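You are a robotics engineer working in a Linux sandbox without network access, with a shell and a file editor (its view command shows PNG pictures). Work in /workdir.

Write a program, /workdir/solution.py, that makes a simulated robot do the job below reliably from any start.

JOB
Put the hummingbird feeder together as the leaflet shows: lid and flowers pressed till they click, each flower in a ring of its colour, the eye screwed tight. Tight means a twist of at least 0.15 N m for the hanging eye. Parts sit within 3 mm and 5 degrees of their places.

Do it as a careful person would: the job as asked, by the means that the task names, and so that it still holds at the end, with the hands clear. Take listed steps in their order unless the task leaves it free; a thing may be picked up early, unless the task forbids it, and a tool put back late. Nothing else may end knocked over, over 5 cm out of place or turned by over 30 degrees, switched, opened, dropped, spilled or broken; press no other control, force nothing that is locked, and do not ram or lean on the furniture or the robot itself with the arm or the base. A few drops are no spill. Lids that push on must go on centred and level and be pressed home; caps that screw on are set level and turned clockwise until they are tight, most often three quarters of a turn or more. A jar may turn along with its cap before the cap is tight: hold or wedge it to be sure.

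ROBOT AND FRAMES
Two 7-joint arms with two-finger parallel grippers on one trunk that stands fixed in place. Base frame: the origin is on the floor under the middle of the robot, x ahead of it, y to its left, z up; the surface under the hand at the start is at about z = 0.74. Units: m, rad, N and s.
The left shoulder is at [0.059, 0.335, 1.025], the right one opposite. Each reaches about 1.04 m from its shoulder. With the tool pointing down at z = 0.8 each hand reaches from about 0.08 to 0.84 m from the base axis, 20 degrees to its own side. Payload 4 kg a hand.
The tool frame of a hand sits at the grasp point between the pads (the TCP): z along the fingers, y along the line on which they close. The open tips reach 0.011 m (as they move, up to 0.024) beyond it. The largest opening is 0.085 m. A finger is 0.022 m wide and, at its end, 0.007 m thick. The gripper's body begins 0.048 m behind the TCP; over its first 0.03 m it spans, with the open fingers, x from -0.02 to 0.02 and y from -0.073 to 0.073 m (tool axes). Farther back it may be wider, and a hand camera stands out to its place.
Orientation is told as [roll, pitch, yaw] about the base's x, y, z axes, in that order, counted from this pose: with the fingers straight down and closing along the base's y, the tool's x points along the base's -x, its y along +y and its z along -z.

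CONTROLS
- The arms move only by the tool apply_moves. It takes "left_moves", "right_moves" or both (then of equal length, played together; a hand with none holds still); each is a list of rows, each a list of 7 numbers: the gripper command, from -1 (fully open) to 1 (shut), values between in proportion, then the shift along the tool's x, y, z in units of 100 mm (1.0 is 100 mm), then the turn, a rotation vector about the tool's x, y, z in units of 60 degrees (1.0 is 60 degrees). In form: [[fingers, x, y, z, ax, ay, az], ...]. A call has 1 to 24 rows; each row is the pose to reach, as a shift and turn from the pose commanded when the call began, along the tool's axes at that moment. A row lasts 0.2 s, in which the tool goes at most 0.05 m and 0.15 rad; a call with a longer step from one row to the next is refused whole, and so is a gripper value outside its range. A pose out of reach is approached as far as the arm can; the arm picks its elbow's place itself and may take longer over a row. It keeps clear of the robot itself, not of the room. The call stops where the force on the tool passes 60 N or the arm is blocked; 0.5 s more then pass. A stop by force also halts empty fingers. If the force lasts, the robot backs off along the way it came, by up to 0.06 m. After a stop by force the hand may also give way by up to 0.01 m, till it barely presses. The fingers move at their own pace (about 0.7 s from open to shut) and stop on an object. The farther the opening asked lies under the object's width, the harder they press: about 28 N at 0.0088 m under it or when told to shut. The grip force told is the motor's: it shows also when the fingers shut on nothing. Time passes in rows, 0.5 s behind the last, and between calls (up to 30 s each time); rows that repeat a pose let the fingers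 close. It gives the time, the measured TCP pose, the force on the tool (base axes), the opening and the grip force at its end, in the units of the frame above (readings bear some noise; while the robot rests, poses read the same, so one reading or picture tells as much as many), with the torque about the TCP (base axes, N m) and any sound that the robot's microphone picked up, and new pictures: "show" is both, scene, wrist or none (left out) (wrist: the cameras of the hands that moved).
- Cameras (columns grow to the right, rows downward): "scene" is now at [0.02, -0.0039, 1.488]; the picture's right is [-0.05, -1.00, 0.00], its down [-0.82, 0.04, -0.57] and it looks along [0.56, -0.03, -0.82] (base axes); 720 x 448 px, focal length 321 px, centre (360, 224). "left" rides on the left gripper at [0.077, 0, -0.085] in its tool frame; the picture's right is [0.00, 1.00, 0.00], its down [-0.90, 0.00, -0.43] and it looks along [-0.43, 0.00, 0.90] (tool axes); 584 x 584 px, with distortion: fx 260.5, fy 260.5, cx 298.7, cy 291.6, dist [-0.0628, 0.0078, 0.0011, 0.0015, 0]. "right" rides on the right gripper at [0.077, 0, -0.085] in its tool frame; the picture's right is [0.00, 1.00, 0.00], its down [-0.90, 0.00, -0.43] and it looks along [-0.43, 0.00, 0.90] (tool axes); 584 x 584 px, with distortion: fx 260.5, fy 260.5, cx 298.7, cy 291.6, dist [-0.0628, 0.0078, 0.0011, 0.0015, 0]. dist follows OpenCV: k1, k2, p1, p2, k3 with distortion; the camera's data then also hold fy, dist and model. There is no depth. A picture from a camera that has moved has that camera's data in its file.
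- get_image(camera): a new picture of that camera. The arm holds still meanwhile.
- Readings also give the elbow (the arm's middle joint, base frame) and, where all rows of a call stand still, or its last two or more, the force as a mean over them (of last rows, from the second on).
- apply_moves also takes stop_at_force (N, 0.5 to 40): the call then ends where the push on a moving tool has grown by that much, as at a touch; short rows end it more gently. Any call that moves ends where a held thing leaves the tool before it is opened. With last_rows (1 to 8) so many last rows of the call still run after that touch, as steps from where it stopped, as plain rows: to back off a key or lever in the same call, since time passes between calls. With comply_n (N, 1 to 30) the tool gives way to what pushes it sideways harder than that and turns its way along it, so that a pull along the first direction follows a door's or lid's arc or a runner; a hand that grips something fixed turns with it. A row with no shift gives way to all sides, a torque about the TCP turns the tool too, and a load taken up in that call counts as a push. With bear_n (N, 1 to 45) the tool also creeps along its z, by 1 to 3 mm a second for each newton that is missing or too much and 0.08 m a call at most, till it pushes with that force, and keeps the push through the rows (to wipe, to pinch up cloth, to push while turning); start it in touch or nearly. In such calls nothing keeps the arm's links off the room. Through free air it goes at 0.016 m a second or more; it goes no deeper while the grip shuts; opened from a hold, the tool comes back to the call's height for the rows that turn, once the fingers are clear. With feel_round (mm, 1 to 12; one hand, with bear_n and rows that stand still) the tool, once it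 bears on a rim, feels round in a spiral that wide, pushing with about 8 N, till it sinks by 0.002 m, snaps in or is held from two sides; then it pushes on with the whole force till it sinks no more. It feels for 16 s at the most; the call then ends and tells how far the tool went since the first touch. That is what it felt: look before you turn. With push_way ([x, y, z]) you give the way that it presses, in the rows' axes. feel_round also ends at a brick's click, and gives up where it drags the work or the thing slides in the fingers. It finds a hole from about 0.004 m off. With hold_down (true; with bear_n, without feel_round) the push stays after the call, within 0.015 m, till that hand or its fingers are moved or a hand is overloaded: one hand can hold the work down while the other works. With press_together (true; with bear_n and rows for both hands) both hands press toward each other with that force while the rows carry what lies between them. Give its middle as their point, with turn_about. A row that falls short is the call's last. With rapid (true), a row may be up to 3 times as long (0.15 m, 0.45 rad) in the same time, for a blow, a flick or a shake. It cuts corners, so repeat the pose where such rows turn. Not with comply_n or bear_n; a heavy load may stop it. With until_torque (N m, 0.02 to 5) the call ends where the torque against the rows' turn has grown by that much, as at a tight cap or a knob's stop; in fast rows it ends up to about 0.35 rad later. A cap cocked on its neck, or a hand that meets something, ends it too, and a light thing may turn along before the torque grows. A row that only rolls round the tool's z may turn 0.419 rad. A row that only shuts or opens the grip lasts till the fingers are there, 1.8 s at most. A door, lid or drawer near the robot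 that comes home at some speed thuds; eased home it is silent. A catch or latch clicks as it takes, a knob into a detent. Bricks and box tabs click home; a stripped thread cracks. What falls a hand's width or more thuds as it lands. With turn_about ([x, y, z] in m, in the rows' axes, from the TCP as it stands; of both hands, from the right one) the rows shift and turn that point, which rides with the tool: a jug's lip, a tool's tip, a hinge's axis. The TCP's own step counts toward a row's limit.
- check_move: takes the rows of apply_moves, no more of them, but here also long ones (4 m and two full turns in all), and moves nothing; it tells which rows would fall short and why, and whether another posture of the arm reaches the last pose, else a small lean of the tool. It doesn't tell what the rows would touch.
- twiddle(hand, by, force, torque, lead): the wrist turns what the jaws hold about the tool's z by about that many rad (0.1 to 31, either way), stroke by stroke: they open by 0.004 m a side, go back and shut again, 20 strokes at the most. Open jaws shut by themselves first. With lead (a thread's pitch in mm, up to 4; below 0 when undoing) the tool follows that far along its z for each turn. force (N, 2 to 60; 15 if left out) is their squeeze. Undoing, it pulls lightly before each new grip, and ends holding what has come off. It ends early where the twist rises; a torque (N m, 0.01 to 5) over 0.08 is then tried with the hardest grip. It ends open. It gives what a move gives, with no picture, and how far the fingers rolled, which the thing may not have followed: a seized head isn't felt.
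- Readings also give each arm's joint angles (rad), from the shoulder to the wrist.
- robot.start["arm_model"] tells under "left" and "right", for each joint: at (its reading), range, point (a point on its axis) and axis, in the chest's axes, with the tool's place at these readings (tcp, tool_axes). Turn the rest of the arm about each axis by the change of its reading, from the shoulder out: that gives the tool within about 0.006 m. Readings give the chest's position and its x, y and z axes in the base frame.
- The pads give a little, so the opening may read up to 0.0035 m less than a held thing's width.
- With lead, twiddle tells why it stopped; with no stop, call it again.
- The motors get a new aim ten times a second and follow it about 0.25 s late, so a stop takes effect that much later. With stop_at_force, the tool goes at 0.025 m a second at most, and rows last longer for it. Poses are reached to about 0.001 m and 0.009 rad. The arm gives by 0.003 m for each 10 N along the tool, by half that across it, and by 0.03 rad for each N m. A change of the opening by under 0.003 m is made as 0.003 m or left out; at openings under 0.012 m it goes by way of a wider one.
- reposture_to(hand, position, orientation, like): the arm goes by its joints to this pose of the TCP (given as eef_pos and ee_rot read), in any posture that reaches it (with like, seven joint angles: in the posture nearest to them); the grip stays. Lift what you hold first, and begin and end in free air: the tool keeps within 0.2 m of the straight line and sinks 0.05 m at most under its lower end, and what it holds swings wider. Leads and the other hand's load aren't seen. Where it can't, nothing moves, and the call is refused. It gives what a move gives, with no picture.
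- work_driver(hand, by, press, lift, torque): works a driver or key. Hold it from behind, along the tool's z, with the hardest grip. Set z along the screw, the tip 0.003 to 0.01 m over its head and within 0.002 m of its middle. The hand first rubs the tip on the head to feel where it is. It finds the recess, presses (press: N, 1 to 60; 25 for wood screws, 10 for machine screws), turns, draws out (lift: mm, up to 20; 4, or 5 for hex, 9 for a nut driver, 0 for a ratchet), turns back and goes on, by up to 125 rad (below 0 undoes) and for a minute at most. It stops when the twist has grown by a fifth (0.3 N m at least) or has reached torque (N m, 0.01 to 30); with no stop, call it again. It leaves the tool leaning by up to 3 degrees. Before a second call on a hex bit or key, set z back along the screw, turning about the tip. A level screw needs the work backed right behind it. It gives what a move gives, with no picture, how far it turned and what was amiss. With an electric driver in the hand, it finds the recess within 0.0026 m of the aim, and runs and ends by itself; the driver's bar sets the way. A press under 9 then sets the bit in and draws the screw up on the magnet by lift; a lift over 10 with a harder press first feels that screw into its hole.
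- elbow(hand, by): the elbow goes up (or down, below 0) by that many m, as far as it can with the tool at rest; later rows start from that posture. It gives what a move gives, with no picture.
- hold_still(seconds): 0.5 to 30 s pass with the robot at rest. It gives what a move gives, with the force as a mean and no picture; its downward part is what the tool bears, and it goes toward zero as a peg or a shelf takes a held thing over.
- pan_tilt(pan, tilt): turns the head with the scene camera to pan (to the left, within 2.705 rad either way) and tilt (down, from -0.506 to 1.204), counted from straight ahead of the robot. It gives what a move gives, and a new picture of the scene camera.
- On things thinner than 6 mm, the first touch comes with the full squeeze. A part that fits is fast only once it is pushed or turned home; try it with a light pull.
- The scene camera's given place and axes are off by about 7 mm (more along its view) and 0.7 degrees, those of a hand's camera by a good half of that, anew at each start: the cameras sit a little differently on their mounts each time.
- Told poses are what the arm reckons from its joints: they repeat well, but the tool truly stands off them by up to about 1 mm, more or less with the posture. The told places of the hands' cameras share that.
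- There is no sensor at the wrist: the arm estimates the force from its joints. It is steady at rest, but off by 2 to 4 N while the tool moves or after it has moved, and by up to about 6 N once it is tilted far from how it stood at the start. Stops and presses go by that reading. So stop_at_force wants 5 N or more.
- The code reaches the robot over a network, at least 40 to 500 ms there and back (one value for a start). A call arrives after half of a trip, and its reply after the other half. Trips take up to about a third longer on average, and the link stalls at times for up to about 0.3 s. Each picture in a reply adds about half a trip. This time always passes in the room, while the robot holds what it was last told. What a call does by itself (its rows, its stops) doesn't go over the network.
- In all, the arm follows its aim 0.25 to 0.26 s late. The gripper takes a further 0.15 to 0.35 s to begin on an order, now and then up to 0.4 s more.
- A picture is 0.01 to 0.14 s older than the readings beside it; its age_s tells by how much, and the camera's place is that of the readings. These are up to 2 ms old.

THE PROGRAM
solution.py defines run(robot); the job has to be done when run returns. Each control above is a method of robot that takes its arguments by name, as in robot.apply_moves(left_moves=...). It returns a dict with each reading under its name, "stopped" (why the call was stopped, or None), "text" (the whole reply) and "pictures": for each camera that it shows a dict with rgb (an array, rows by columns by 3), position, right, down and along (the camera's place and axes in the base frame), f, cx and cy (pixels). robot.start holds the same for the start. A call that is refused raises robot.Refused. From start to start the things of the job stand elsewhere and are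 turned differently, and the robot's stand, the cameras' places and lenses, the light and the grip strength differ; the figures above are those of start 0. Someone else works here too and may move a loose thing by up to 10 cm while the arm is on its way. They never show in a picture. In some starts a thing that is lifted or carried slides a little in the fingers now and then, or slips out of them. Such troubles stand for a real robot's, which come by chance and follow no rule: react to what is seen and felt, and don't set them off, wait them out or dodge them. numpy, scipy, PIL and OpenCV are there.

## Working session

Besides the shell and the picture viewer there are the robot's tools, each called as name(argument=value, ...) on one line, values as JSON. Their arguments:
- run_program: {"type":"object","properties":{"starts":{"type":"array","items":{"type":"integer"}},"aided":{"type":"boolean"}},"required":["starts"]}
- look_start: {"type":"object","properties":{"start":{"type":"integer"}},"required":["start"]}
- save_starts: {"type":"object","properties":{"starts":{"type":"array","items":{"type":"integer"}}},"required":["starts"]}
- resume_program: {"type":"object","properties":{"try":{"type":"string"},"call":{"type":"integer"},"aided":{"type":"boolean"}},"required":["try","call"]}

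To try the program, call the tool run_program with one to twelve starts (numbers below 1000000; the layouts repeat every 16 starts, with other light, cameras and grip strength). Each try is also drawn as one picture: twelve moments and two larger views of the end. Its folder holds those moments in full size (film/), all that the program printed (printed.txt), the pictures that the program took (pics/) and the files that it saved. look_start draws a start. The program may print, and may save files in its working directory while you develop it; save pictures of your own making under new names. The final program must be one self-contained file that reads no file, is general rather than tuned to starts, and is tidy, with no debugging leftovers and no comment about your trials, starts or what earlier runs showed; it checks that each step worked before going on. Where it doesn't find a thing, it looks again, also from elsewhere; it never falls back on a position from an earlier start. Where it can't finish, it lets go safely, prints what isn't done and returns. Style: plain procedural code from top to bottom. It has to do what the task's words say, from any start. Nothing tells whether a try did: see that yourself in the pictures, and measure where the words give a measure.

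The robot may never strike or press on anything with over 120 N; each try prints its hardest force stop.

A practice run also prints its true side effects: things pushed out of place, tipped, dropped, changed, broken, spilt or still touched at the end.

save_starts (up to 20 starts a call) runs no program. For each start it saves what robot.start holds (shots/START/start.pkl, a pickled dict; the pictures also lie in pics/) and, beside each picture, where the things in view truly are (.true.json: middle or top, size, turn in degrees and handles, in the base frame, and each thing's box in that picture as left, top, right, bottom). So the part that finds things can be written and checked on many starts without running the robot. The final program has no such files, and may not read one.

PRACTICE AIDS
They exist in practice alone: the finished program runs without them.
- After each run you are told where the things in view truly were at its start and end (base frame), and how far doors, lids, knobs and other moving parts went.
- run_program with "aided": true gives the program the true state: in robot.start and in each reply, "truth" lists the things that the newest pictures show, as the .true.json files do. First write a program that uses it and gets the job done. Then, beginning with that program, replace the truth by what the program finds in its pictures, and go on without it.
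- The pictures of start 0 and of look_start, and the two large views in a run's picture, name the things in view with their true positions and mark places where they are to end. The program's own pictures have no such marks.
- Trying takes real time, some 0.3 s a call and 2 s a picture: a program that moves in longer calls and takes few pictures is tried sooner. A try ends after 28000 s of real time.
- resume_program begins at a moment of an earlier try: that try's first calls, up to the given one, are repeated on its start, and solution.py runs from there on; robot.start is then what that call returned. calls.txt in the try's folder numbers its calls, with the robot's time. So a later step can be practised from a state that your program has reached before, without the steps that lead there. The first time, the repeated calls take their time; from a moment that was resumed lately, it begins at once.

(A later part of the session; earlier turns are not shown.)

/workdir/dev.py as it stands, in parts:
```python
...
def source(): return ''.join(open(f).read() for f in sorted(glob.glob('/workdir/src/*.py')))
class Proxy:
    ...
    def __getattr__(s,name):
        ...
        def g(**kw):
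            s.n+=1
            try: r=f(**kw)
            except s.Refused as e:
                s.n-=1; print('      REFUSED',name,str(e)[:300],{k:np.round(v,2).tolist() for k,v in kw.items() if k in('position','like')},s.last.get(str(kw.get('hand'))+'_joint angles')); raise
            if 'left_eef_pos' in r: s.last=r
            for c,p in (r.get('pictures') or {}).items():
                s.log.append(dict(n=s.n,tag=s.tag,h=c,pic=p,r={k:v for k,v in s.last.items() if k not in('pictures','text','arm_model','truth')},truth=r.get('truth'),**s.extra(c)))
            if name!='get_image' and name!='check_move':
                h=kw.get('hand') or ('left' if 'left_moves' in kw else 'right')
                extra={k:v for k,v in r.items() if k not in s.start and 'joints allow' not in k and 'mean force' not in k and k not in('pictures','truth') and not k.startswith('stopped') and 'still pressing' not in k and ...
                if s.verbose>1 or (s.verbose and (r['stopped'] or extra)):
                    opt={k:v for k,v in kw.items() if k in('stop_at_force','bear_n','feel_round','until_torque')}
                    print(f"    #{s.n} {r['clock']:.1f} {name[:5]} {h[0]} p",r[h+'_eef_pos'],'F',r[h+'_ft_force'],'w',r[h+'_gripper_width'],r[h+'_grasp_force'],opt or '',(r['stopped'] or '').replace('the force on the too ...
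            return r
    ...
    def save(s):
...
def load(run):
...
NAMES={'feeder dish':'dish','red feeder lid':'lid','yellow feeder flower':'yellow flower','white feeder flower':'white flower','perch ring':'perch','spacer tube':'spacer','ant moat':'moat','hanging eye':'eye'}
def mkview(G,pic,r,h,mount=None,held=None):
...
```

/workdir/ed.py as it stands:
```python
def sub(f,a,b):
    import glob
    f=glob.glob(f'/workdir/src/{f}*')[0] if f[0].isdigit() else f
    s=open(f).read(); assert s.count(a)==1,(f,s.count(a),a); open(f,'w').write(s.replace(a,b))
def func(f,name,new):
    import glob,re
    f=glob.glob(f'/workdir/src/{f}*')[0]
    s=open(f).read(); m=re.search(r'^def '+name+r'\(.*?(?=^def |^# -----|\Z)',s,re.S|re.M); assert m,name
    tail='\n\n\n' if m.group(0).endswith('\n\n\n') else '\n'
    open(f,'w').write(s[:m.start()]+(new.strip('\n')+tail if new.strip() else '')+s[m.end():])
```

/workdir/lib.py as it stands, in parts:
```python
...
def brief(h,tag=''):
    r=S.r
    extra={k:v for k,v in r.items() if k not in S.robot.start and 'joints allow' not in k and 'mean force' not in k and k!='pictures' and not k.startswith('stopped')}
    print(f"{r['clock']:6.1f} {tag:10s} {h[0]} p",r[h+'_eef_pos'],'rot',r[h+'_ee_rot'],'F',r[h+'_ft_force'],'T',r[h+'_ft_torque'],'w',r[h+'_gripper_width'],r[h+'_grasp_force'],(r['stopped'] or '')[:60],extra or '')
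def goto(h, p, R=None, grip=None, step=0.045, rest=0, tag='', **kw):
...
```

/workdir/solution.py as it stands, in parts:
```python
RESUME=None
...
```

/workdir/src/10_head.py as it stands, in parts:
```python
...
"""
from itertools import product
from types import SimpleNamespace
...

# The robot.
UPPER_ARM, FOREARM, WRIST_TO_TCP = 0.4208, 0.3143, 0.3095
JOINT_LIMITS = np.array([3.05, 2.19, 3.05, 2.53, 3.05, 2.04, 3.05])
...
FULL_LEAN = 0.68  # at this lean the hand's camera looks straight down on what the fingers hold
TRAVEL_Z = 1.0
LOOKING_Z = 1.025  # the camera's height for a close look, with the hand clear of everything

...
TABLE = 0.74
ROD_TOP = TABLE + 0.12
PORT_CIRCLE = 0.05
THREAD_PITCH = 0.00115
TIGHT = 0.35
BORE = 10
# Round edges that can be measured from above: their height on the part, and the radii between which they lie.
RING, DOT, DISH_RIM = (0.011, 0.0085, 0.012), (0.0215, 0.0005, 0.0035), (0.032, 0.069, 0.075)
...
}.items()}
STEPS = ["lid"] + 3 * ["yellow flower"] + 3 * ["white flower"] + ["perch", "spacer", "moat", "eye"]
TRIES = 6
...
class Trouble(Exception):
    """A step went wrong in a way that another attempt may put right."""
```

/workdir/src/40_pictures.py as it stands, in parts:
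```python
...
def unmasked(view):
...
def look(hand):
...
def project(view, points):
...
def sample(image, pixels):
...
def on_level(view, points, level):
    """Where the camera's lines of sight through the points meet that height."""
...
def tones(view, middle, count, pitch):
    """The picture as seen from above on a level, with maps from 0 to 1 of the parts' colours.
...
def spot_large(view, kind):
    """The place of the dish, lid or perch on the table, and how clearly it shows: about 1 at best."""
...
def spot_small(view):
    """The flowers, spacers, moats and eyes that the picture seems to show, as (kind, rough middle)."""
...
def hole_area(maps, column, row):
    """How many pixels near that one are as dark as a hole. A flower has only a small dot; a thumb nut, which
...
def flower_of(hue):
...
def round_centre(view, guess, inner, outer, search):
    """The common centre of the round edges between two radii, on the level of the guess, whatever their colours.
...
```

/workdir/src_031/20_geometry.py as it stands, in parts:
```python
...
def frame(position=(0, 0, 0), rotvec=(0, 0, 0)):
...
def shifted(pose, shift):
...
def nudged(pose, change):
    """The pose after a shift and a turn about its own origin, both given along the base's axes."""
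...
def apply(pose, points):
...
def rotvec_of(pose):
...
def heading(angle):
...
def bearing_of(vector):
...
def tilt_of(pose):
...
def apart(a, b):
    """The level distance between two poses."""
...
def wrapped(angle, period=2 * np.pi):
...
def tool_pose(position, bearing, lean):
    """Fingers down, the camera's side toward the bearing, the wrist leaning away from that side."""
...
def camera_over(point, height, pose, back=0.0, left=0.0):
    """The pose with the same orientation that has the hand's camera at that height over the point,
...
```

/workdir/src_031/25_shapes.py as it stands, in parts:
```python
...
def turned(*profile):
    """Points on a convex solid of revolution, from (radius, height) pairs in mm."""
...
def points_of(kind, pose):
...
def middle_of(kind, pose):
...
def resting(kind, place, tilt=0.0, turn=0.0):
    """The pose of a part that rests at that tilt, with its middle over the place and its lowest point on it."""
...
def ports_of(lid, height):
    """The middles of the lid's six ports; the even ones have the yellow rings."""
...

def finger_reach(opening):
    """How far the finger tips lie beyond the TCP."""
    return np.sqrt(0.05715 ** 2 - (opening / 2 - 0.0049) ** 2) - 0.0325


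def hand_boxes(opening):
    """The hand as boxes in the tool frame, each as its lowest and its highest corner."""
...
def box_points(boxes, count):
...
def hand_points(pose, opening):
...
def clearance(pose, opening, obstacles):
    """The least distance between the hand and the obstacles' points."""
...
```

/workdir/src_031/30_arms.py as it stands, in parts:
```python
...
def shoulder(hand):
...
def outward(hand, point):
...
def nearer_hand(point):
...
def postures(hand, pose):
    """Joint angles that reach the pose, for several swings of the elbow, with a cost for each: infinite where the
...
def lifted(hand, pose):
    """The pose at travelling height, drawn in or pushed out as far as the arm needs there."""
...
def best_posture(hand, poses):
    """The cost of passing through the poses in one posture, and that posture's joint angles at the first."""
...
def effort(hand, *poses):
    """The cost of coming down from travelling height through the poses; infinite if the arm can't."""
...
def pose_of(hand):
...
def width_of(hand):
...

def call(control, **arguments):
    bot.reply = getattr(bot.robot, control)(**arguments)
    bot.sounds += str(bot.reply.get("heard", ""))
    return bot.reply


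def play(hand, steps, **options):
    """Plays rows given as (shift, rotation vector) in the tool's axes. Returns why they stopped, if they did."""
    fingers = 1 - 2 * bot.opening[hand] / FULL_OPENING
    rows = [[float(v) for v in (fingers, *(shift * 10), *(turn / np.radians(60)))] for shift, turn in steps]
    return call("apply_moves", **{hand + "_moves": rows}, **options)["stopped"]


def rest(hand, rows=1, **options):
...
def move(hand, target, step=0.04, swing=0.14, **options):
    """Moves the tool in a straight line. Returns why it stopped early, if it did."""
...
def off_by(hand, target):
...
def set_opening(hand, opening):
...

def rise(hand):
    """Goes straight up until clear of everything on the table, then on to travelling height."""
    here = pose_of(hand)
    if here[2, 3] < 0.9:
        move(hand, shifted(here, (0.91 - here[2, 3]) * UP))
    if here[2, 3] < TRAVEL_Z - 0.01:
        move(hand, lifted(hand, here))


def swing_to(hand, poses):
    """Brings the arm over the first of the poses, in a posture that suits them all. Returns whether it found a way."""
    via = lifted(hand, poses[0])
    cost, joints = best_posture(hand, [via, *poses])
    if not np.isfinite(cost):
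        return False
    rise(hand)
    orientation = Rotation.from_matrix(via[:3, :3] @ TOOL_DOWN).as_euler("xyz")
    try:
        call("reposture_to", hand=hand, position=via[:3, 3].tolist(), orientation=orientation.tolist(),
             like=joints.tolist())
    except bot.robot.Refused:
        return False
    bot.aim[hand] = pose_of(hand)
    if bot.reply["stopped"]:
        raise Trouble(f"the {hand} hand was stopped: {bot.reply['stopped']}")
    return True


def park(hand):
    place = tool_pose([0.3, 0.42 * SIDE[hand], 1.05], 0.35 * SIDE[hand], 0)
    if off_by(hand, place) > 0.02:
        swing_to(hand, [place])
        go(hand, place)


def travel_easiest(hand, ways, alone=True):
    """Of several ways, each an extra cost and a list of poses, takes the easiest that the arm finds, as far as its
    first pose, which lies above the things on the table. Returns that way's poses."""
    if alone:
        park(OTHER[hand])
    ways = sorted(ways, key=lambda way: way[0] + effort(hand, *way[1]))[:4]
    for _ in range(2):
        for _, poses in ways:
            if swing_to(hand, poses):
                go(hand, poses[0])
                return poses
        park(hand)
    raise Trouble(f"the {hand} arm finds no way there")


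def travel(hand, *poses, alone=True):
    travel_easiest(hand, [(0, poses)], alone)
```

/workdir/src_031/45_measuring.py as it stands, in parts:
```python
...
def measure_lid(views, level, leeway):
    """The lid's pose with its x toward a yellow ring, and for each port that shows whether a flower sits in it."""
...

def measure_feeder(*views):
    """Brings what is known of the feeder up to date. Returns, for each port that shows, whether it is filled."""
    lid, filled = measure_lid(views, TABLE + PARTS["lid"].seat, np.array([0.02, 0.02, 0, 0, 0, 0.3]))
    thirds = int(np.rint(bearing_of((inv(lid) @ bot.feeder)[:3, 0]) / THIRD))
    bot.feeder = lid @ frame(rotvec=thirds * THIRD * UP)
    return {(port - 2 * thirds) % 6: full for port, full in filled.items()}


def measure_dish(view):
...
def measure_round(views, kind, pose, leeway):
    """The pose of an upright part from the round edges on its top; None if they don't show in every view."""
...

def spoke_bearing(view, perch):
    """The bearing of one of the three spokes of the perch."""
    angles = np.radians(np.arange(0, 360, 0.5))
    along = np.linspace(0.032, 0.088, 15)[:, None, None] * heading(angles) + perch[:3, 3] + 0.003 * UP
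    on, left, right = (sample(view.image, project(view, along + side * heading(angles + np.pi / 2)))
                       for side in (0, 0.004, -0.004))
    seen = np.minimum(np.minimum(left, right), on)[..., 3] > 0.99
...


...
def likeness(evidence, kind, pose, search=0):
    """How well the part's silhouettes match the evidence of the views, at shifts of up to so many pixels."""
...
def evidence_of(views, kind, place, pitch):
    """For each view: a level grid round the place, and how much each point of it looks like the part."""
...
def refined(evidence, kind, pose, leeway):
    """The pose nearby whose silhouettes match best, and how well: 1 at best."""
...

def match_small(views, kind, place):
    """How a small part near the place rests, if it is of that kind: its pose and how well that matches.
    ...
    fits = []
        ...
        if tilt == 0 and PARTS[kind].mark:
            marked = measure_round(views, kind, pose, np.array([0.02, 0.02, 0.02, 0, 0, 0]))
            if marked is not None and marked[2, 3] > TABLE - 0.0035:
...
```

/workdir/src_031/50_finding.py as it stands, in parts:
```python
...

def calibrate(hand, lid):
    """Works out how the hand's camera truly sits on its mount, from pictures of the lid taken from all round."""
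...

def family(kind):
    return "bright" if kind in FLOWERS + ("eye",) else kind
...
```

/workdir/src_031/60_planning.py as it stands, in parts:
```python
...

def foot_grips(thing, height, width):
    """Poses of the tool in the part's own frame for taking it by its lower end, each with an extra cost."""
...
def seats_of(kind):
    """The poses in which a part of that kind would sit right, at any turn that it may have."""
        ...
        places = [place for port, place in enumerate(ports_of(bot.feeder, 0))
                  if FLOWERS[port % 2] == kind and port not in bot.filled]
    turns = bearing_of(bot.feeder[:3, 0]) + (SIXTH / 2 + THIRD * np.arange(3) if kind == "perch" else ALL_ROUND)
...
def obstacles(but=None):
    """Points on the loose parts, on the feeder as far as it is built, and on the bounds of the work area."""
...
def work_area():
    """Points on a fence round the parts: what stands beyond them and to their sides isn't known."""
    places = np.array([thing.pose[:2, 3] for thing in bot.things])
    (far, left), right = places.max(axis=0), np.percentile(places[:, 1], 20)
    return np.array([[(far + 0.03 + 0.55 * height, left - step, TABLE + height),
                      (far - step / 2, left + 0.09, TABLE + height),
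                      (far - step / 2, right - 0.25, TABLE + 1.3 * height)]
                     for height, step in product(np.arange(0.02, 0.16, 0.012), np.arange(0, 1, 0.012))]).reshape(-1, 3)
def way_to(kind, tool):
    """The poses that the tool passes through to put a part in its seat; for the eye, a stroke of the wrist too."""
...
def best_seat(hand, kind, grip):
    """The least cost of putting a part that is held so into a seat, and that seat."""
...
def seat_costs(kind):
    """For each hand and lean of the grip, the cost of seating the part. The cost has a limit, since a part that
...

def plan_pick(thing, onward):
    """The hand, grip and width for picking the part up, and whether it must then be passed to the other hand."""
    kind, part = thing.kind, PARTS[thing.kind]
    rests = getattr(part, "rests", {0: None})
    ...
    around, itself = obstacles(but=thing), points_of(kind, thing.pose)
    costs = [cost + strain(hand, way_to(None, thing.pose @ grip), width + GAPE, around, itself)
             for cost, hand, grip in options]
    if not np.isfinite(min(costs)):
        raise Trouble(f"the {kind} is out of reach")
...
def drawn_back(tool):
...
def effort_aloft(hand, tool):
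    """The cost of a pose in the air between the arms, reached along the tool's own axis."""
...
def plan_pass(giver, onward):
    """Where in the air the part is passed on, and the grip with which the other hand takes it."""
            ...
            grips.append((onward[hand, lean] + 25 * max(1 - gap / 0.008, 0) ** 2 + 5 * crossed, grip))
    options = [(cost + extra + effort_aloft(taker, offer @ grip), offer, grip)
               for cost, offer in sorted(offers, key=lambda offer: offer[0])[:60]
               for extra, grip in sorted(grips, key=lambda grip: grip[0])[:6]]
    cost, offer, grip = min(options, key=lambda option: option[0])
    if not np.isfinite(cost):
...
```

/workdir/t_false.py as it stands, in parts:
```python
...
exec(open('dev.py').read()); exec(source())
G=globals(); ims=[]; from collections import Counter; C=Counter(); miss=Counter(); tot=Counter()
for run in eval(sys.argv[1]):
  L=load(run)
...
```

```bash
cd /workdir; ls runs/031_start3 runs/031_start3/film | head -50; tail -5 runs/031_start3/calls.txt | cut -c1-200; python - <<'E'
from dev import load
for r in ['031_start3','031_start4','031_start8','031_start5']:
    L=load(r); print(r)
    for e in L:
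        if e['tag'].startswith(('confirm perch','confirm spacer','confirm moat','aim eye')):
            T={t['name']:t for t in e['truth']}
            try: print(e['tag'],[(n[:5],T[n]['centre'],T[n]['yaw'],T[n]['tilt']) for n in ('red feeder lid','perch ring')])
            except KeyError: pass
E
```

```text
runs/031_start3:
calls.txt
film
film.png
log.pkl
pics
printed.txt
solution.py
state_0.pkl
state_170.pkl
state_208.pkl
state_249.pkl
state_289.pkl
state_327.pkl
state_366.pkl
state_407.pkl
state_446.pkl
state_486.pkl
state_95.pkl

runs/031_start3/film:
00_0s.png
01_51s.png
02_97s.png
03_134s.png
04_209s.png
05_295s.png
06_408s.png
07_574s.png
08_787s.png
09_922s.png
10_1080s.png
11_1249s.png
612 1235.9 s apply_moves
613 1237.7 s apply_moves
614 1239.0 s apply_moves
615 1248.4 s reposture_to
616 1249.4 s apply_moves
031_start3
confirm perch [('red f', [0.509, 0.118, 0.778], -44.0, 0), ('perch', [0.51, 0.119, 0.782], -166.0, 0)]
confirm perch [('red f', [0.509, 0.118, 0.778], -44.0, 0), ('perch', [0.51, 0.119, 0.782], -166.0, 0)]
confirm spacer [('red f', [0.509, 0.119, 0.778], -44.0, 0), ('perch', [0.51, 0.119, 0.782], -166.0, 0)]
confirm spacer [('red f', [0.509, 0.119, 0.778], -44.0, 0), ('perch', [0.51, 0.119, 0.782], -166.0, 0)]
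confirm moat [('red f', [0.509, 0.119, 0.778], -44.0, 0), ('perch', [0.51, 0.119, 0.782], -166.0, 0)]
confirm moat [('red f', [0.509, 0.119, 0.778], -44.0, 0), ('perch', [0.51, 0.119, 0.782], -166.0, 0)]
aim eye [('red f', [0.509, 0.119, 0.778], -44.0, 0), ('perch', [0.51, 0.119, 0.782], -166.0, 0)]
031_start4
confirm perch [('red f', [0.54, 0.047, 0.778], 15.0, 0), ('perch', [0.541, 0.047, 0.782], -105.0, 0)]
confirm perch [('red f', [0.54, 0.047, 0.778], 15.0, 0), ('perch', [0.541, 0.047, 0.782], -105.0, 0)]
confirm spacer [('red f', [0.54, 0.047, 0.778], 15.0, 0), ('perch', [0.541, 0.047, 0.782], -105.0, 0)]
confirm spacer [('red f', [0.54, 0.047, 0.778], 15.0, 0), ('perch', [0.541, 0.047, 0.782], -105.0, 0)]
confirm moat [('red f', [0.54, 0.047, 0.778], 15.0, 0), ('perch', [0.541, 0.047, 0.782], -105.0, 0)]
confirm moat [('red f', [0.54, 0.047, 0.778], 15.0, 0), ('perch', [0.541, 0.047, 0.782], -105.0, 0)]
aim eye [('red f', [0.54, 0.047, 0.778], 15.0, 0), ('perch', [0.541, 0.047, 0.782], -105.0, 0)]
031_start8
confirm perch [('red f', [0.535, -0.055, 0.778], -76.0, 0), ('perch', [0.535, -0.054, 0.782], 164.0, 0)]
confirm perch [('red f', [0.535, -0.055, 0.778], -76.0, 0), ('perch', [0.535, -0.054, 0.782], 164.0, 0)]
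confirm spacer [('red f', [0.535, -0.055, 0.778], -76.0, 0), ('perch', [0.535, -0.054, 0.782], 164.0, 0)]
confirm spacer [('red f', [0.535, -0.055, 0.778], -76.0, 0), ('perch', [0.535, -0.054, 0.782], 164.0, 0)]
confirm moat [('red f', [0.535, -0.055, 0.778], -76.0, 0), ('perch', [0.535, -0.054, 0.782], 164.0, 0)]
confirm moat [('red f', [0.535, -0.055, 0.778], -76.0, 0), ('perch', [0.535, -0.054, 0.782], 164.0, 0)]
aim eye [('red f', [0.535, -0.055, 0.778], -76.0, 0), ('perch', [0.535, -0.054, 0.782], 164.0, 0)]
031_start5
confirm perch [('red f', [0.457, 0.043, 0.778], -59.0, 0), ('perch', [0.457, 0.043, 0.782], -179.0, 0)]
confirm perch [('red f', [0.457, 0.043, 0.778], -59.0, 0), ('perch', [0.457, 0.043, 0.782], -179.0, 0)]
confirm spacer [('red f', [0.457, 0.043, 0.778], -59.0, 0), ('perch', [0.457, 0.043, 0.782], -179.0, 0)]
confirm spacer [('red f', [0.457, 0.043, 0.778], -59.0, 0), ('perch', [0.457, 0.043, 0.782], -179.0, 0)]
confirm moat [('red f', [0.457, 0.043, 0.778], -58.0, 0), ('perch', [0.457, 0.042, 0.782], -179.0, 0)]
confirm moat [('red f', [0.457, 0.043, 0.778], -58.0, 0), ('perch', [0.457, 0.042, 0.782], -179.0, 0)]
aim eye [('red f', [0.457, 0.043, 0.778], -58.0, 0), ('perch', [0.457, 0.042, 0.782], -179.0, 0)]
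```

```bash
cd /workdir; python - <<'E'
from ed import *
sub('10','''TRAVEL_Z = 1.0
''','''CARRY_Z = 0.92  # a held part is clear of the rod and of everything on the table
TRAVEL_Z = 1.0  # so is a hand that swings by its joints
''')
func('30','call','''
def call(control, **arguments):
    """Works a control of the robot, and notices when a held part is lost."""
    bot.reply = getattr(bot.robot, control)(**arguments)
    bot.sounds += str(bot.reply.get("heard", ""))
    if bot.reply["stopped"]:
        bot.aim = {hand: pose_of(hand) for hand in HANDS}
    for hand, held in bot.held.items():
        if held and width_of(hand) < held.width - 0.004:
            bot.held[hand] = None
            raise Trouble(f"the {held.kind} slipped out of the {hand} hand")
    return bot.reply
''')
func('30','rise','''
def rise(hand):
    here = pose_of(hand)
    if here[2, 3] < CARRY_Z - 0.015:
        move(hand, shifted(here, (CARRY_Z - here[2, 3]) * UP))


def straight_way(hand, target):
    """Poses on a straight line to the target that the arm can follow, turning either way round; None if it can't."""
    here = pose_of(hand)
    short = wrapped(2 * np.arctan2(*Rotation.from_matrix((target @ inv(here))[:3, :3]).as_quat()[2:]))
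    tipping = rotvec_of(inv(frame(rotvec=short * UP) @ here) @ target)
    for turn in (short, short - np.copysign(2 * np.pi, short)):
        change = np.append((target - here)[:3, 3], turn * UP)
        way = [nudged(here, share * change) @ frame(rotvec=share * tipping) for share in np.arange(1, 19) / 18]
        joints, costs = zip(*(postures(hand, pose) for pose in way))
        now = np.broadcast_to(bot.reply[hand + "_joint angles"], joints[0].shape)
        smooth = np.abs(np.diff([now, *joints], axis=0)).max(axis=(0, 2)) < 1
        if np.any(smooth & np.isfinite(np.sum(costs, axis=0))):
            return way[5::6] if abs(turn) > 2.5 else way[-1:]
    return None


def carry_to(hand, target):
    """Carries a load along a straight line, on which it stays upright and low. Returns whether it has arrived."""
    for pose in straight_way(hand, target) or []:
        if move(hand, pose) or off_by(hand, pose) > 0.01:
            break
    return off_by(hand, target) < 0.01
''')
func('30','swing_to','''
def swing_to(hand, poses):
    """Brings the arm over the first of the poses, in a posture that suits them all. Returns whether it found a way."""
    via = lifted(hand, poses[0])
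    cost, joints = best_posture(hand, [via, *poses])
    if not np.isfinite(cost):
        return False
    if pose_of(hand)[2, 3] < TRAVEL_Z - 0.01:
        move(hand, lifted(hand, pose_of(hand)))
    orientation = Rotation.from_matrix(via[:3, :3] @ TOOL_DOWN).as_euler("xyz")
    try:
        call("reposture_to", hand=hand, position=via[:3, 3].tolist(), orientation=orientation.tolist(),
             like=joints.tolist())
    except bot.robot.Refused:
        return False
    bot.aim[hand] = pose_of(hand)
    return not bot.reply["stopped"]
''')
func('30','park','''
def park(hand):
    """Takes an empty hand out of the way of the other."""
    place = tool_pose([0.27, 0.48 * SIDE[hand], 1.08], 0.35 * SIDE[hand], 0)
    if off_by(hand, place) > 0.02:
        rise(hand)
        swing_to(hand, [place])
        go(hand, place)
''')
func('30','travel_easiest','''
def travel_easiest(hand, ways, alone=True):
    """Of several ways, each an extra cost and a list of poses, takes the easiest that the arm finds, as far as its
    first pose, which lies above the things on the table. Returns that way's poses."""
    if alone:
        park(OTHER[hand])
    rise(hand)
    costs = [extra + effort(hand, *poses) for extra, poses in ways]
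    ways = [ways[index][1] for index in np.argsort(costs)[:4] if np.isfinite(costs[index])]
    at_ease = [tool_pose([0.42, 0.2 * SIDE[hand], TRAVEL_Z], 0, 0)]
    for poses in ways + [at_ease] + ways:
        if bot.held[hand] and carry_to(hand, poses[0]) or swing_to(hand, poses):
            go(hand, poses[0])
            if poses is not at_ease:
                return poses
    raise Trouble(f"the {hand} arm finds no way there")
''')
E
grep -n "check_grip\|held\[.*\] = " src/*.py
```

```text
src/30_arms.py:89:            bot.held[hand] = None
src/70_handling.py:9:        check_grip(hand)
src/70_handling.py:15:def check_grip(hand):
src/70_handling.py:17:        kind, bot.held[hand] = bot.held[hand].kind, None
src/70_handling.py:27:    bot.held[hand] = SimpleNamespace(kind=kind, pose=pose, tilt=tilt)
src/70_handling.py:32:    bot.held[hand] = None
src/70_handling.py:64:    check_grip(hand)
src/70_handling.py:75:    check_grip(giver)
src/70_handling.py:85:    check_grip(taker)
src/70_handling.py:112:        check_grip(hand)
src/70_handling.py:131:    check_grip(hand)
src/80_steps.py:103:        bot.held[hand] = None
src/80_steps.py:139:        bot.held[hand] = None
```

```bash
cd /workdir; sed -n 78,215p src/30_arms.py; cat solution.py
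```

```text
    return bot.reply[hand + "_gripper_width"]


def call(control, **arguments):
    """Works a control of the robot, and notices when a held part is lost."""
    bot.reply = getattr(bot.robot, control)(**arguments)
    bot.sounds += str(bot.reply.get("heard", ""))
    if bot.reply["stopped"]:
        bot.aim = {hand: pose_of(hand) for hand in HANDS}
    for hand, held in bot.held.items():
        if held and width_of(hand) < held.width - 0.004:
            bot.held[hand] = None
            raise Trouble(f"the {held.kind} slipped out of the {hand} hand")
    return bot.reply


def play(hand, steps, **options):
    """Plays rows given as (shift, rotation vector) in the tool's axes. Returns why they stopped, if they did."""
    fingers = 1 - 2 * bot.opening[hand] / FULL_OPENING
    rows = [[float(v) for v in (fingers, *(shift * 10), *(turn / np.radians(60)))] for shift, turn in steps]
    return call("apply_moves", **{hand + "_moves": rows}, **options)["stopped"]


def rest(hand, rows=1, **options):
    return play(hand, [(np.zeros(3), np.zeros(3))] * rows, **options)


def move(hand, target, step=0.04, swing=0.14, **options):
    """Moves the tool in a straight line. Returns why it stopped early, if it did."""
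    while True:
        way = inv(bot.aim[hand]) @ target
        shift, turn = way[:3, 3], rotvec_of(way)
        count = int(max(norm(shift) / step, norm(turn) / swing)) + 1
        shares = np.minimum(np.arange(1, min(count + 1, 24) + 1) / count, 1)
        stopped = play(hand, [(shift * share, turn * share) for share in shares], **options)
        aim = bot.aim[hand] @ frame(shift * shares[-1], turn * shares[-1])
        gap = inv(aim) @ pose_of(hand)
        # Rows count from the commanded pose, which isn't told: it is tracked, and drawn toward the measured one.
        astray = stopped or norm(gap[:3, 3]) > 0.003 or norm(rotvec_of(gap)) > 0.03
        bot.aim[hand] = pose_of(hand) if astray else aim @ frame(gap[:3, 3] / 4, rotvec_of(gap) / 4)
        if stopped or shares[-1] == 1:
            return stopped


def off_by(hand, target):
    gap = inv(target) @ pose_of(hand)
    return max(norm(gap[:3, 3]), 0.05 * norm(rotvec_of(gap)))


def go(hand, target, tolerance=0.004, **options):
    """Moves through free air, and makes sure that the tool has arrived."""
    for _ in range(3):
        if move(hand, target, **options):
            raise Trouble(f"the {hand} hand was stopped: {bot.reply['stopped']}")
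        if off_by(hand, target) < tolerance:
            return
    if off_by(hand, target) > 0.004:
        raise Trouble(f"the {hand} hand fell short")


def set_opening(hand, opening):
    if bot.opening[hand] != min(opening, FULL_OPENING):
        bot.opening[hand] = min(opening, FULL_OPENING)
        rest(hand, 2)


def rise(hand):
    here = pose_of(hand)
    if here[2, 3] < CARRY_Z - 0.015:
        move(hand, shifted(here, (CARRY_Z - here[2, 3]) * UP))


def straight_way(hand, target):
    """Poses on a straight line to the target that the arm can follow, turning either way round; None if it can't."""
    here = pose_of(hand)
    short = wrapped(2 * np.arctan2(*Rotation.from_matrix((target @ inv(here))[:3, :3]).as_quat()[2:]))
    tipping = rotvec_of(inv(frame(rotvec=short * UP) @ here) @ target)
    for turn in (short, short - np.copysign(2 * np.pi, short)):
        change = np.append((target - here)[:3, 3], turn * UP)
        way = [nudged(here, share * change) @ frame(rotvec=share * tipping) for share in np.arange(1, 19) / 18]
        joints, costs = zip(*(postures(hand, pose) for pose in way))
        now = np.broadcast_to(bot.reply[hand + "_joint angles"], joints[0].shape)
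        smooth = np.abs(np.diff([now, *joints], axis=0)).max(axis=(0, 2)) < 1
        if np.any(smooth & np.isfinite(np.sum(costs, axis=0))):
            return way[5::6] if abs(turn) > 2.5 else way[-1:]
    return None


def carry_to(hand, target):
    """Carries a load along a straight line, on which it stays upright and low. Returns whether it has arrived."""
    for pose in straight_way(hand, target) or []:
        if move(hand, pose) or off_by(hand, pose) > 0.01:
            break
    return off_by(hand, target) < 0.01


def swing_to(hand, poses):
    """Brings the arm over the first of the poses, in a posture that suits them all. Returns whether it found a way."""
    via = lifted(hand, poses[0])
    cost, joints = best_posture(hand, [via, *poses])
    if not np.isfinite(cost):
        return False
    if pose_of(hand)[2, 3] < TRAVEL_Z - 0.01:
        move(hand, lifted(hand, pose_of(hand)))
    orientation = Rotation.from_matrix(via[:3, :3] @ TOOL_DOWN).as_euler("xyz")
    try:
        call("reposture_to", hand=hand, position=via[:3, 3].tolist(), orientation=orientation.tolist(),
             like=joints.tolist())
    except bot.robot.Refused:
        return False
    bot.aim[hand] = pose_of(hand)
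    return not bot.reply["stopped"]


def park(hand):
    """Takes an empty hand out of the way of the other."""
    place = tool_pose([0.27, 0.48 * SIDE[hand], 1.08], 0.35 * SIDE[hand], 0)
    if off_by(hand, place) > 0.02:
        rise(hand)
        swing_to(hand, [place])
        go(hand, place)


def travel_easiest(hand, ways, alone=True):
    """Of several ways, each an extra cost and a list of poses, takes the easiest that the arm finds, as far as its
    first pose, which lies above the things on the table. Returns that way's poses."""
    if alone:
        park(OTHER[hand])
    rise(hand)
    costs = [extra + effort(hand, *poses) for extra, poses in ways]
    ways = [ways[index][1] for index in np.argsort(costs)[:4] if np.isfinite(costs[index])]
    at_ease = [tool_pose([0.42, 0.2 * SIDE[hand], TRAVEL_Z], 0, 0)]
    for poses in ways + [at_ease] + ways:
        if bot.held[hand] and carry_to(hand, poses[0]) or swing_to(hand, poses):
            go(hand, poses[0])
            if poses is not at_ease:
                return poses
    raise Trouble(f"the {hand} arm finds no way there")
RESUME=None
DEV_TRIES=3
exec(open('/workdir/driver.py').read())
```

```bash
cd /workdir; python - <<'E'
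from ed import *
sub('30','width_of(hand) < held.width - 0.004','width_of(hand) < held.width / 2')
sub('10','LOOKING_Z = 1.025','LOOKING_Z = 1.04')
sub('10','from itertools import product','from collections import Counter\nfrom itertools import product')
sub('10','''ROD_TOP = TABLE + 0.12
''','''LID_TOP = TABLE + 0.037
ROD_TOP = TABLE + 0.12
''')
sub('10','''THREAD_PITCH = 0.00115
TIGHT = 0.35
BORE = 10
''','''THREAD_PITCH = 0.00115
TIGHT = 0.35  # the twist that ends the screwing: well over the 0.15 N m asked, since its reading is noisy
''')
sub('10','''STEPS = ["lid"]''','''BORE = 10  # square mm of dark in a yellow disc that mark it as a thumb nut
STEPS = ["lid"]''')

# shapes
sub('25','''def finger_reach(''','''def port_at(pose):
    """The port nearest to a pose that is given in the lid's own frame."""
    return int(np.rint(bearing_of(pose[:3, 3]) / SIXTH)) % 6


def finger_reach(''')

# measuring
func('45','measure_feeder','''
def measure_feeder(*views):
    """Brings the feeder's pose up to date. Returns, for each port that shows, whether it is filled."""
    lid, filled = measure_lid(views, TABLE + PARTS["lid"].seat, np.array([0.02, 0.02, 0, 0, 0, 0.3]))
    thirds = int(np.rint(bearing_of((inv(lid) @ bot.feeder)[:3, 0]) / THIRD))
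    bot.feeder = lid @ frame(rotvec=thirds * THIRD * UP)
    return {(port - 2 * thirds) % 6: full for port, full in filled.items()}
''')
func('45','spoke_bearing','''
def spokes(view, perch):
    """The bearing of one of the three spokes of the perch, and how clearly they show: about 0.7 at best."""
    angles = np.radians(np.arange(0, 360, 0.5))
    along = np.linspace(0.032, 0.088, 15)[:, None, None] * heading(angles) + perch[:3, 3] + 0.003 * UP
    on, left, right = (sample(view.image, project(view, along + side * heading(angles + np.pi / 2)))
                       for side in (0, 0.004, -0.004))
    seen = np.minimum(np.minimum(left, right), on)[..., 3] > 0.99
    ridge = np.minimum(norm((on - left)[..., :3], axis=2), norm((on - right)[..., :3], axis=2)) * seen
    score = np.minimum(ridge, 0.8).reshape(len(along), 3, -1).mean(axis=(0, 1))
    near = score.argmax() + np.arange(-8, 9)
    weights = np.maximum(score[near % len(score)] - score.max() / 2, 1e-9)
    return np.radians(0.5) * np.average(near, weights=weights), score.max()


def measure_perch(views, place):
    """The pose of the perch near the place, with its x along a spoke; None if it doesn't show there."""
    pose = measure_round(views, "perch", frame(place), ANY_SHIFT)
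    if pose is None:
        return None
    bearing, clarity = spokes(views[0], pose)
    return pose @ frame(rotvec=bearing * UP) if clarity > 0.4 else None
''')
s=open('src/45_measuring.py').read().replace('np.array([0.02, 0.02, 0.02, 0, 0, 0])','ANY_SHIFT'); open('src/45_measuring.py','w').write(s)
sub('10','''
# The robot.''','''# How far a measurement may move a pose: along x, y and z, and about them.
ANY_SHIFT, ANY_POSE = np.array([0.02, 0.02, 0.02, 0, 0, 0]), np.array([0.02, 0.02, 0.02, 0.05, 0.05, 0.3])

# The robot.''')
s=open('src/45_measuring.py').read()
s=s.rstrip('\n')+'''


def match_eye(views):
    """The pose of the eye if it stands on the rod, else None."""
    seat = frame(np.append(bot.feeder[:2, 3], TABLE + PARTS["eye"].seat))
    evidence = evidence_of(views, "eye", middle_of("eye", seat), 0.0005)
    pose = max((seat @ frame(rotvec=turn * UP) for turn in ALL_ROUND[:12]),
               key=lambda pose: likeness(evidence, "eye", pose).max())
    pose, score = refined(evidence, "eye", pose, np.array([0.001, 0.001, 0.003, 0, 0, 0.15]))
    return pose if score > 0.6 else None


'''
open('src/45_measuring.py','w').write(s)

s=open('src/50_finding.py').read()
head=s[:s.index('def family(')]
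open('src/50_finding.py','w').write(head+'''def to_do():
    return list((Counter(STEPS) - Counter(kind for kind, _ in bot.fitted)).elements())


def loose(kind, pose, doubt=0.0):
    """A part that isn't fitted yet. The doubt is how far from above it the camera was that placed it."""
    return SimpleNamespace(kind=kind, pose=pose, doubt=doubt)


def known(kind):
    return [thing for thing in bot.things if thing.kind == kind]


def forget(*things):
    bot.things = [other for other in bot.things if all(other is not thing for thing in things)]


def family(kind):
    return "bright" if kind in FLOWERS + ("eye",) else kind


def is_spurious(view, kind, place):
    """Whether a small thing that seems to be there is in truth a piece of the feeder or of a large part.
    What lies on the feeder is only believed from straight above it."""
    on_lid = frame(on_level(view, place, LID_TOP + 0.005))
    if bot.fitted and apart(on_lid, bot.feeder) < 0.085:
        ports = ports_of(bot.feeder, 0)[list(bot.ports)]
        return (apart(view.pose, bot.feeder) > 0.03 or apart(on_lid, bot.feeder) < 0.022
                or any(apart(on_lid, frame(port)) < 0.008 for port in ports))
    return any(apart(thing.pose, frame(place)) < LARGE[thing.kind][3] + 0.008
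               for thing in bot.things if thing.kind in LARGE and (thing.kind != "perch" or kind == "spacer"))


def note(view):
    """Adds the small parts that the picture shows to those known. The view from most nearly above counts."""
    for kind, place in spot_small(view):
        if kind in to_do() and not is_spurious(view, kind, place):
            seen = loose(kind, resting(kind, np.append(place[:2], TABLE)), apart(view.pose, frame(place)))
            twins = [thing for thing in bot.things if family(thing.kind) == family(kind)
                     and norm((middle_of(thing.kind, thing.pose) - place)[:2]) < 0.024]
            if all(seen.doubt < twin.doubt for twin in twins):
                forget(*twins)
                bot.things.append(seen)


def survey(wide=False):
    """Looks over the table from above, and notes afresh where the feeder and the loose parts are."""
    spots = [(0.42, -0.2), (0.64, -0.2), (0.64, 0.1), (0.64, 0.36), (0.42, 0.36), (0.42, 0.1)]
    if wide:
        spots = [(0.28, -0.1), (0.36, -0.4), (0.66, -0.42), (0.53, -0.1), (0.72, -0.1),
                 (0.72, 0.22), (0.66, 0.48), (0.36, 0.48), (0.53, 0.22), (0.28, 0.22)]
    views = []
    for spot in spots:
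        point = np.append(spot, TABLE)
        hand = nearer_hand(point)
        ways = [(abs(turn), [camera_over(point, TABLE + 0.36, tool_pose(point, turn, 0.35))]) for turn in (0, -1, 1)]
        travel_easiest(hand, ways)
        set_opening(hand, FULL_OPENING)
        views.append(look(hand))
    bot.things = []
    for kind in LARGE:
        (place, clarity), view = max(((spot_large(view, kind), view) for view in views), key=lambda seen: seen[0][1])
        if clarity > 0.3 and (kind in to_do() or not bot.fitted):
            bot.things.append(loose(kind, frame(place)))
        if clarity > 0.3 and kind == "lid" and not known("dish"):
            place = on_level(view, place + RING[0] * UP, LID_TOP)
            if apart(frame(place), bot.feeder) > 0.02:
                bot.feeder = shifted(bot.feeder, (place - bot.feeder[:3, 3]) * [1, 1, 0])
    for view in views:
        note(view)
    bot.surveyed = True


def close_views(point):
    """Two close pictures of the point: from straight above, and at a slant."""
    hand = nearer_hand(point) if nearer_hand(point) in bot.calibrated else bot.calibrated[0]
    ways = []
    for turn, lean, slant in product(np.arange(-1.2, 1.3, 0.4), (0.45, FULL_LEAN),
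                                     ((0.14, 0), (0.06, 0.13), (0.06, -0.13))):
        pose = tool_pose(point, outward(hand, point) + turn, lean)
        ways.append((abs(turn) + lean + 5 * abs(slant[1]),
                     [camera_over(point, LOOKING_Z, pose, *slant), camera_over(point, LOOKING_Z, pose)]))
    _, above = travel_easiest(hand, ways)
    set_opening(hand, FULL_OPENING)
    view = look(hand)
    go(hand, above)
    return look(hand), view


def examine_large(views, thing):
    """The pose of the dish, lid or perch; None if it isn't under the camera, and then its place is corrected."""
    place, clarity = spot_large(views[0], thing.kind)
    if clarity < 0.3:
        raise Trouble(f"the {thing.kind} isn't where it was")
    thing.pose = frame(place)
    if apart(thing.pose, views[0].pose) > 0.025:
        return None
    if thing.kind == "dish":
        return measure_dish(views[0])
    if thing.kind == "lid":
        return measure_lid(views, TABLE, ANY_POSE)[0]
    return measure_perch(views, place)


def is_built_in(kind, pose):
    """Whether a small part in that pose would be inside the feeder, and so can't be a loose one."""
    middle = frame(middle_of(kind, pose))
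    sunk = apart(middle, bot.feeder) < 0.07 and points_of(kind, pose)[:, 2].min() < LID_TOP - 0.006
    return bool(bot.fitted) and (sunk or any(apart(middle, bot.feeder @ other) < 0.014 for _, other in bot.fitted))


def examine_small(views, thing):
    """The pose of a small part, whose kind may be corrected; None if no loose part is there."""
    kinds = [kind for kind in dict.fromkeys(to_do()) if family(kind) == family(thing.kind)]
    fits = [(*match_small(views, kind, middle_of(thing.kind, thing.pose)), kind) for kind in kinds]
    pose, score, kind = max(fits, key=lambda fit: fit[1])
    if score < 0.72 or is_built_in(kind, pose):
        return None
    if kind in FLOWERS:
        head = tones(views[0], apply(pose, 0.016 * UP), 45, 0.001)
        kind = flower_of(np.median(head["hue"][39:52, 39:52]))
        if hole_area(head, 45, 45) >= BORE:
            return None
    thing.kind = kind
    return pose


def examine(thing):
    """Measures a loose part from close by. Returns whether it is there."""
    for _ in range(3):
        views = close_views(middle_of(thing.kind, thing.pose))
        pose = (examine_large if thing.kind in LARGE else examine_small)(views, thing)
        if pose is not None or thing.kind not in LARGE:
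            break
    if pose is None:
        forget(thing)
    else:
        above = points_of(thing.kind, pose)[:, 2].min() - TABLE
        amid_table = tones(views[0], middle_of(thing.kind, pose), 45, 0.001)["table"][20:71, 20:71].mean() > 0.35
        on_table = abs(above) < (0.008 if amid_table else 0.0025)
        thing.pose, thing.doubt = shifted(pose, -above * on_table * UP), 0
    note(views[0])
    return pose is not None


def find(kind):
    """A loose part of that kind, measured from close by. Where none is known, the table is searched again."""
    def drawback(thing):
        missed = sum(apart(thing.pose, pose) < 0.025 for pose in bot.missed)
        return apart(thing.pose, bot.feeder) + 0.2 * missed + (thing.kind != kind)

    tried = []
    for search in ("known", "near", "wide"):
        if search != "known":
            survey(wide=search == "wide")
        while True:
            likely = [thing for thing in bot.things
                      if (thing.kind == kind or search == "wide" and family(thing.kind) == family(kind))
                      and all(apart(thing.pose, pose) > 0.02 for pose in tried)
                      and norm(thing.pose[:2, 3] - shoulder(nearer_hand(thing.pose[:3, 3]))[:2]) < 0.88]
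            if not likely:
                break
            thing = min(likely, key=drawback)
            tried.append(thing.pose)
            if examine(thing) and thing.kind == kind:
                return thing
    raise Trouble(f"no {kind} is to be seen")


def look_at_feeder():
    """Measures the feeder from close by and notes what its ports hold. Returns the pictures."""
    for _ in range(3):
        views = close_views(bot.feeder[:3, 3])
        bot.ports = measure_feeder(views[0])
        if apart(views[0].pose, bot.feeder) < 0.02:
            bot.fitted = [(kind, pose) for kind, pose in bot.fitted
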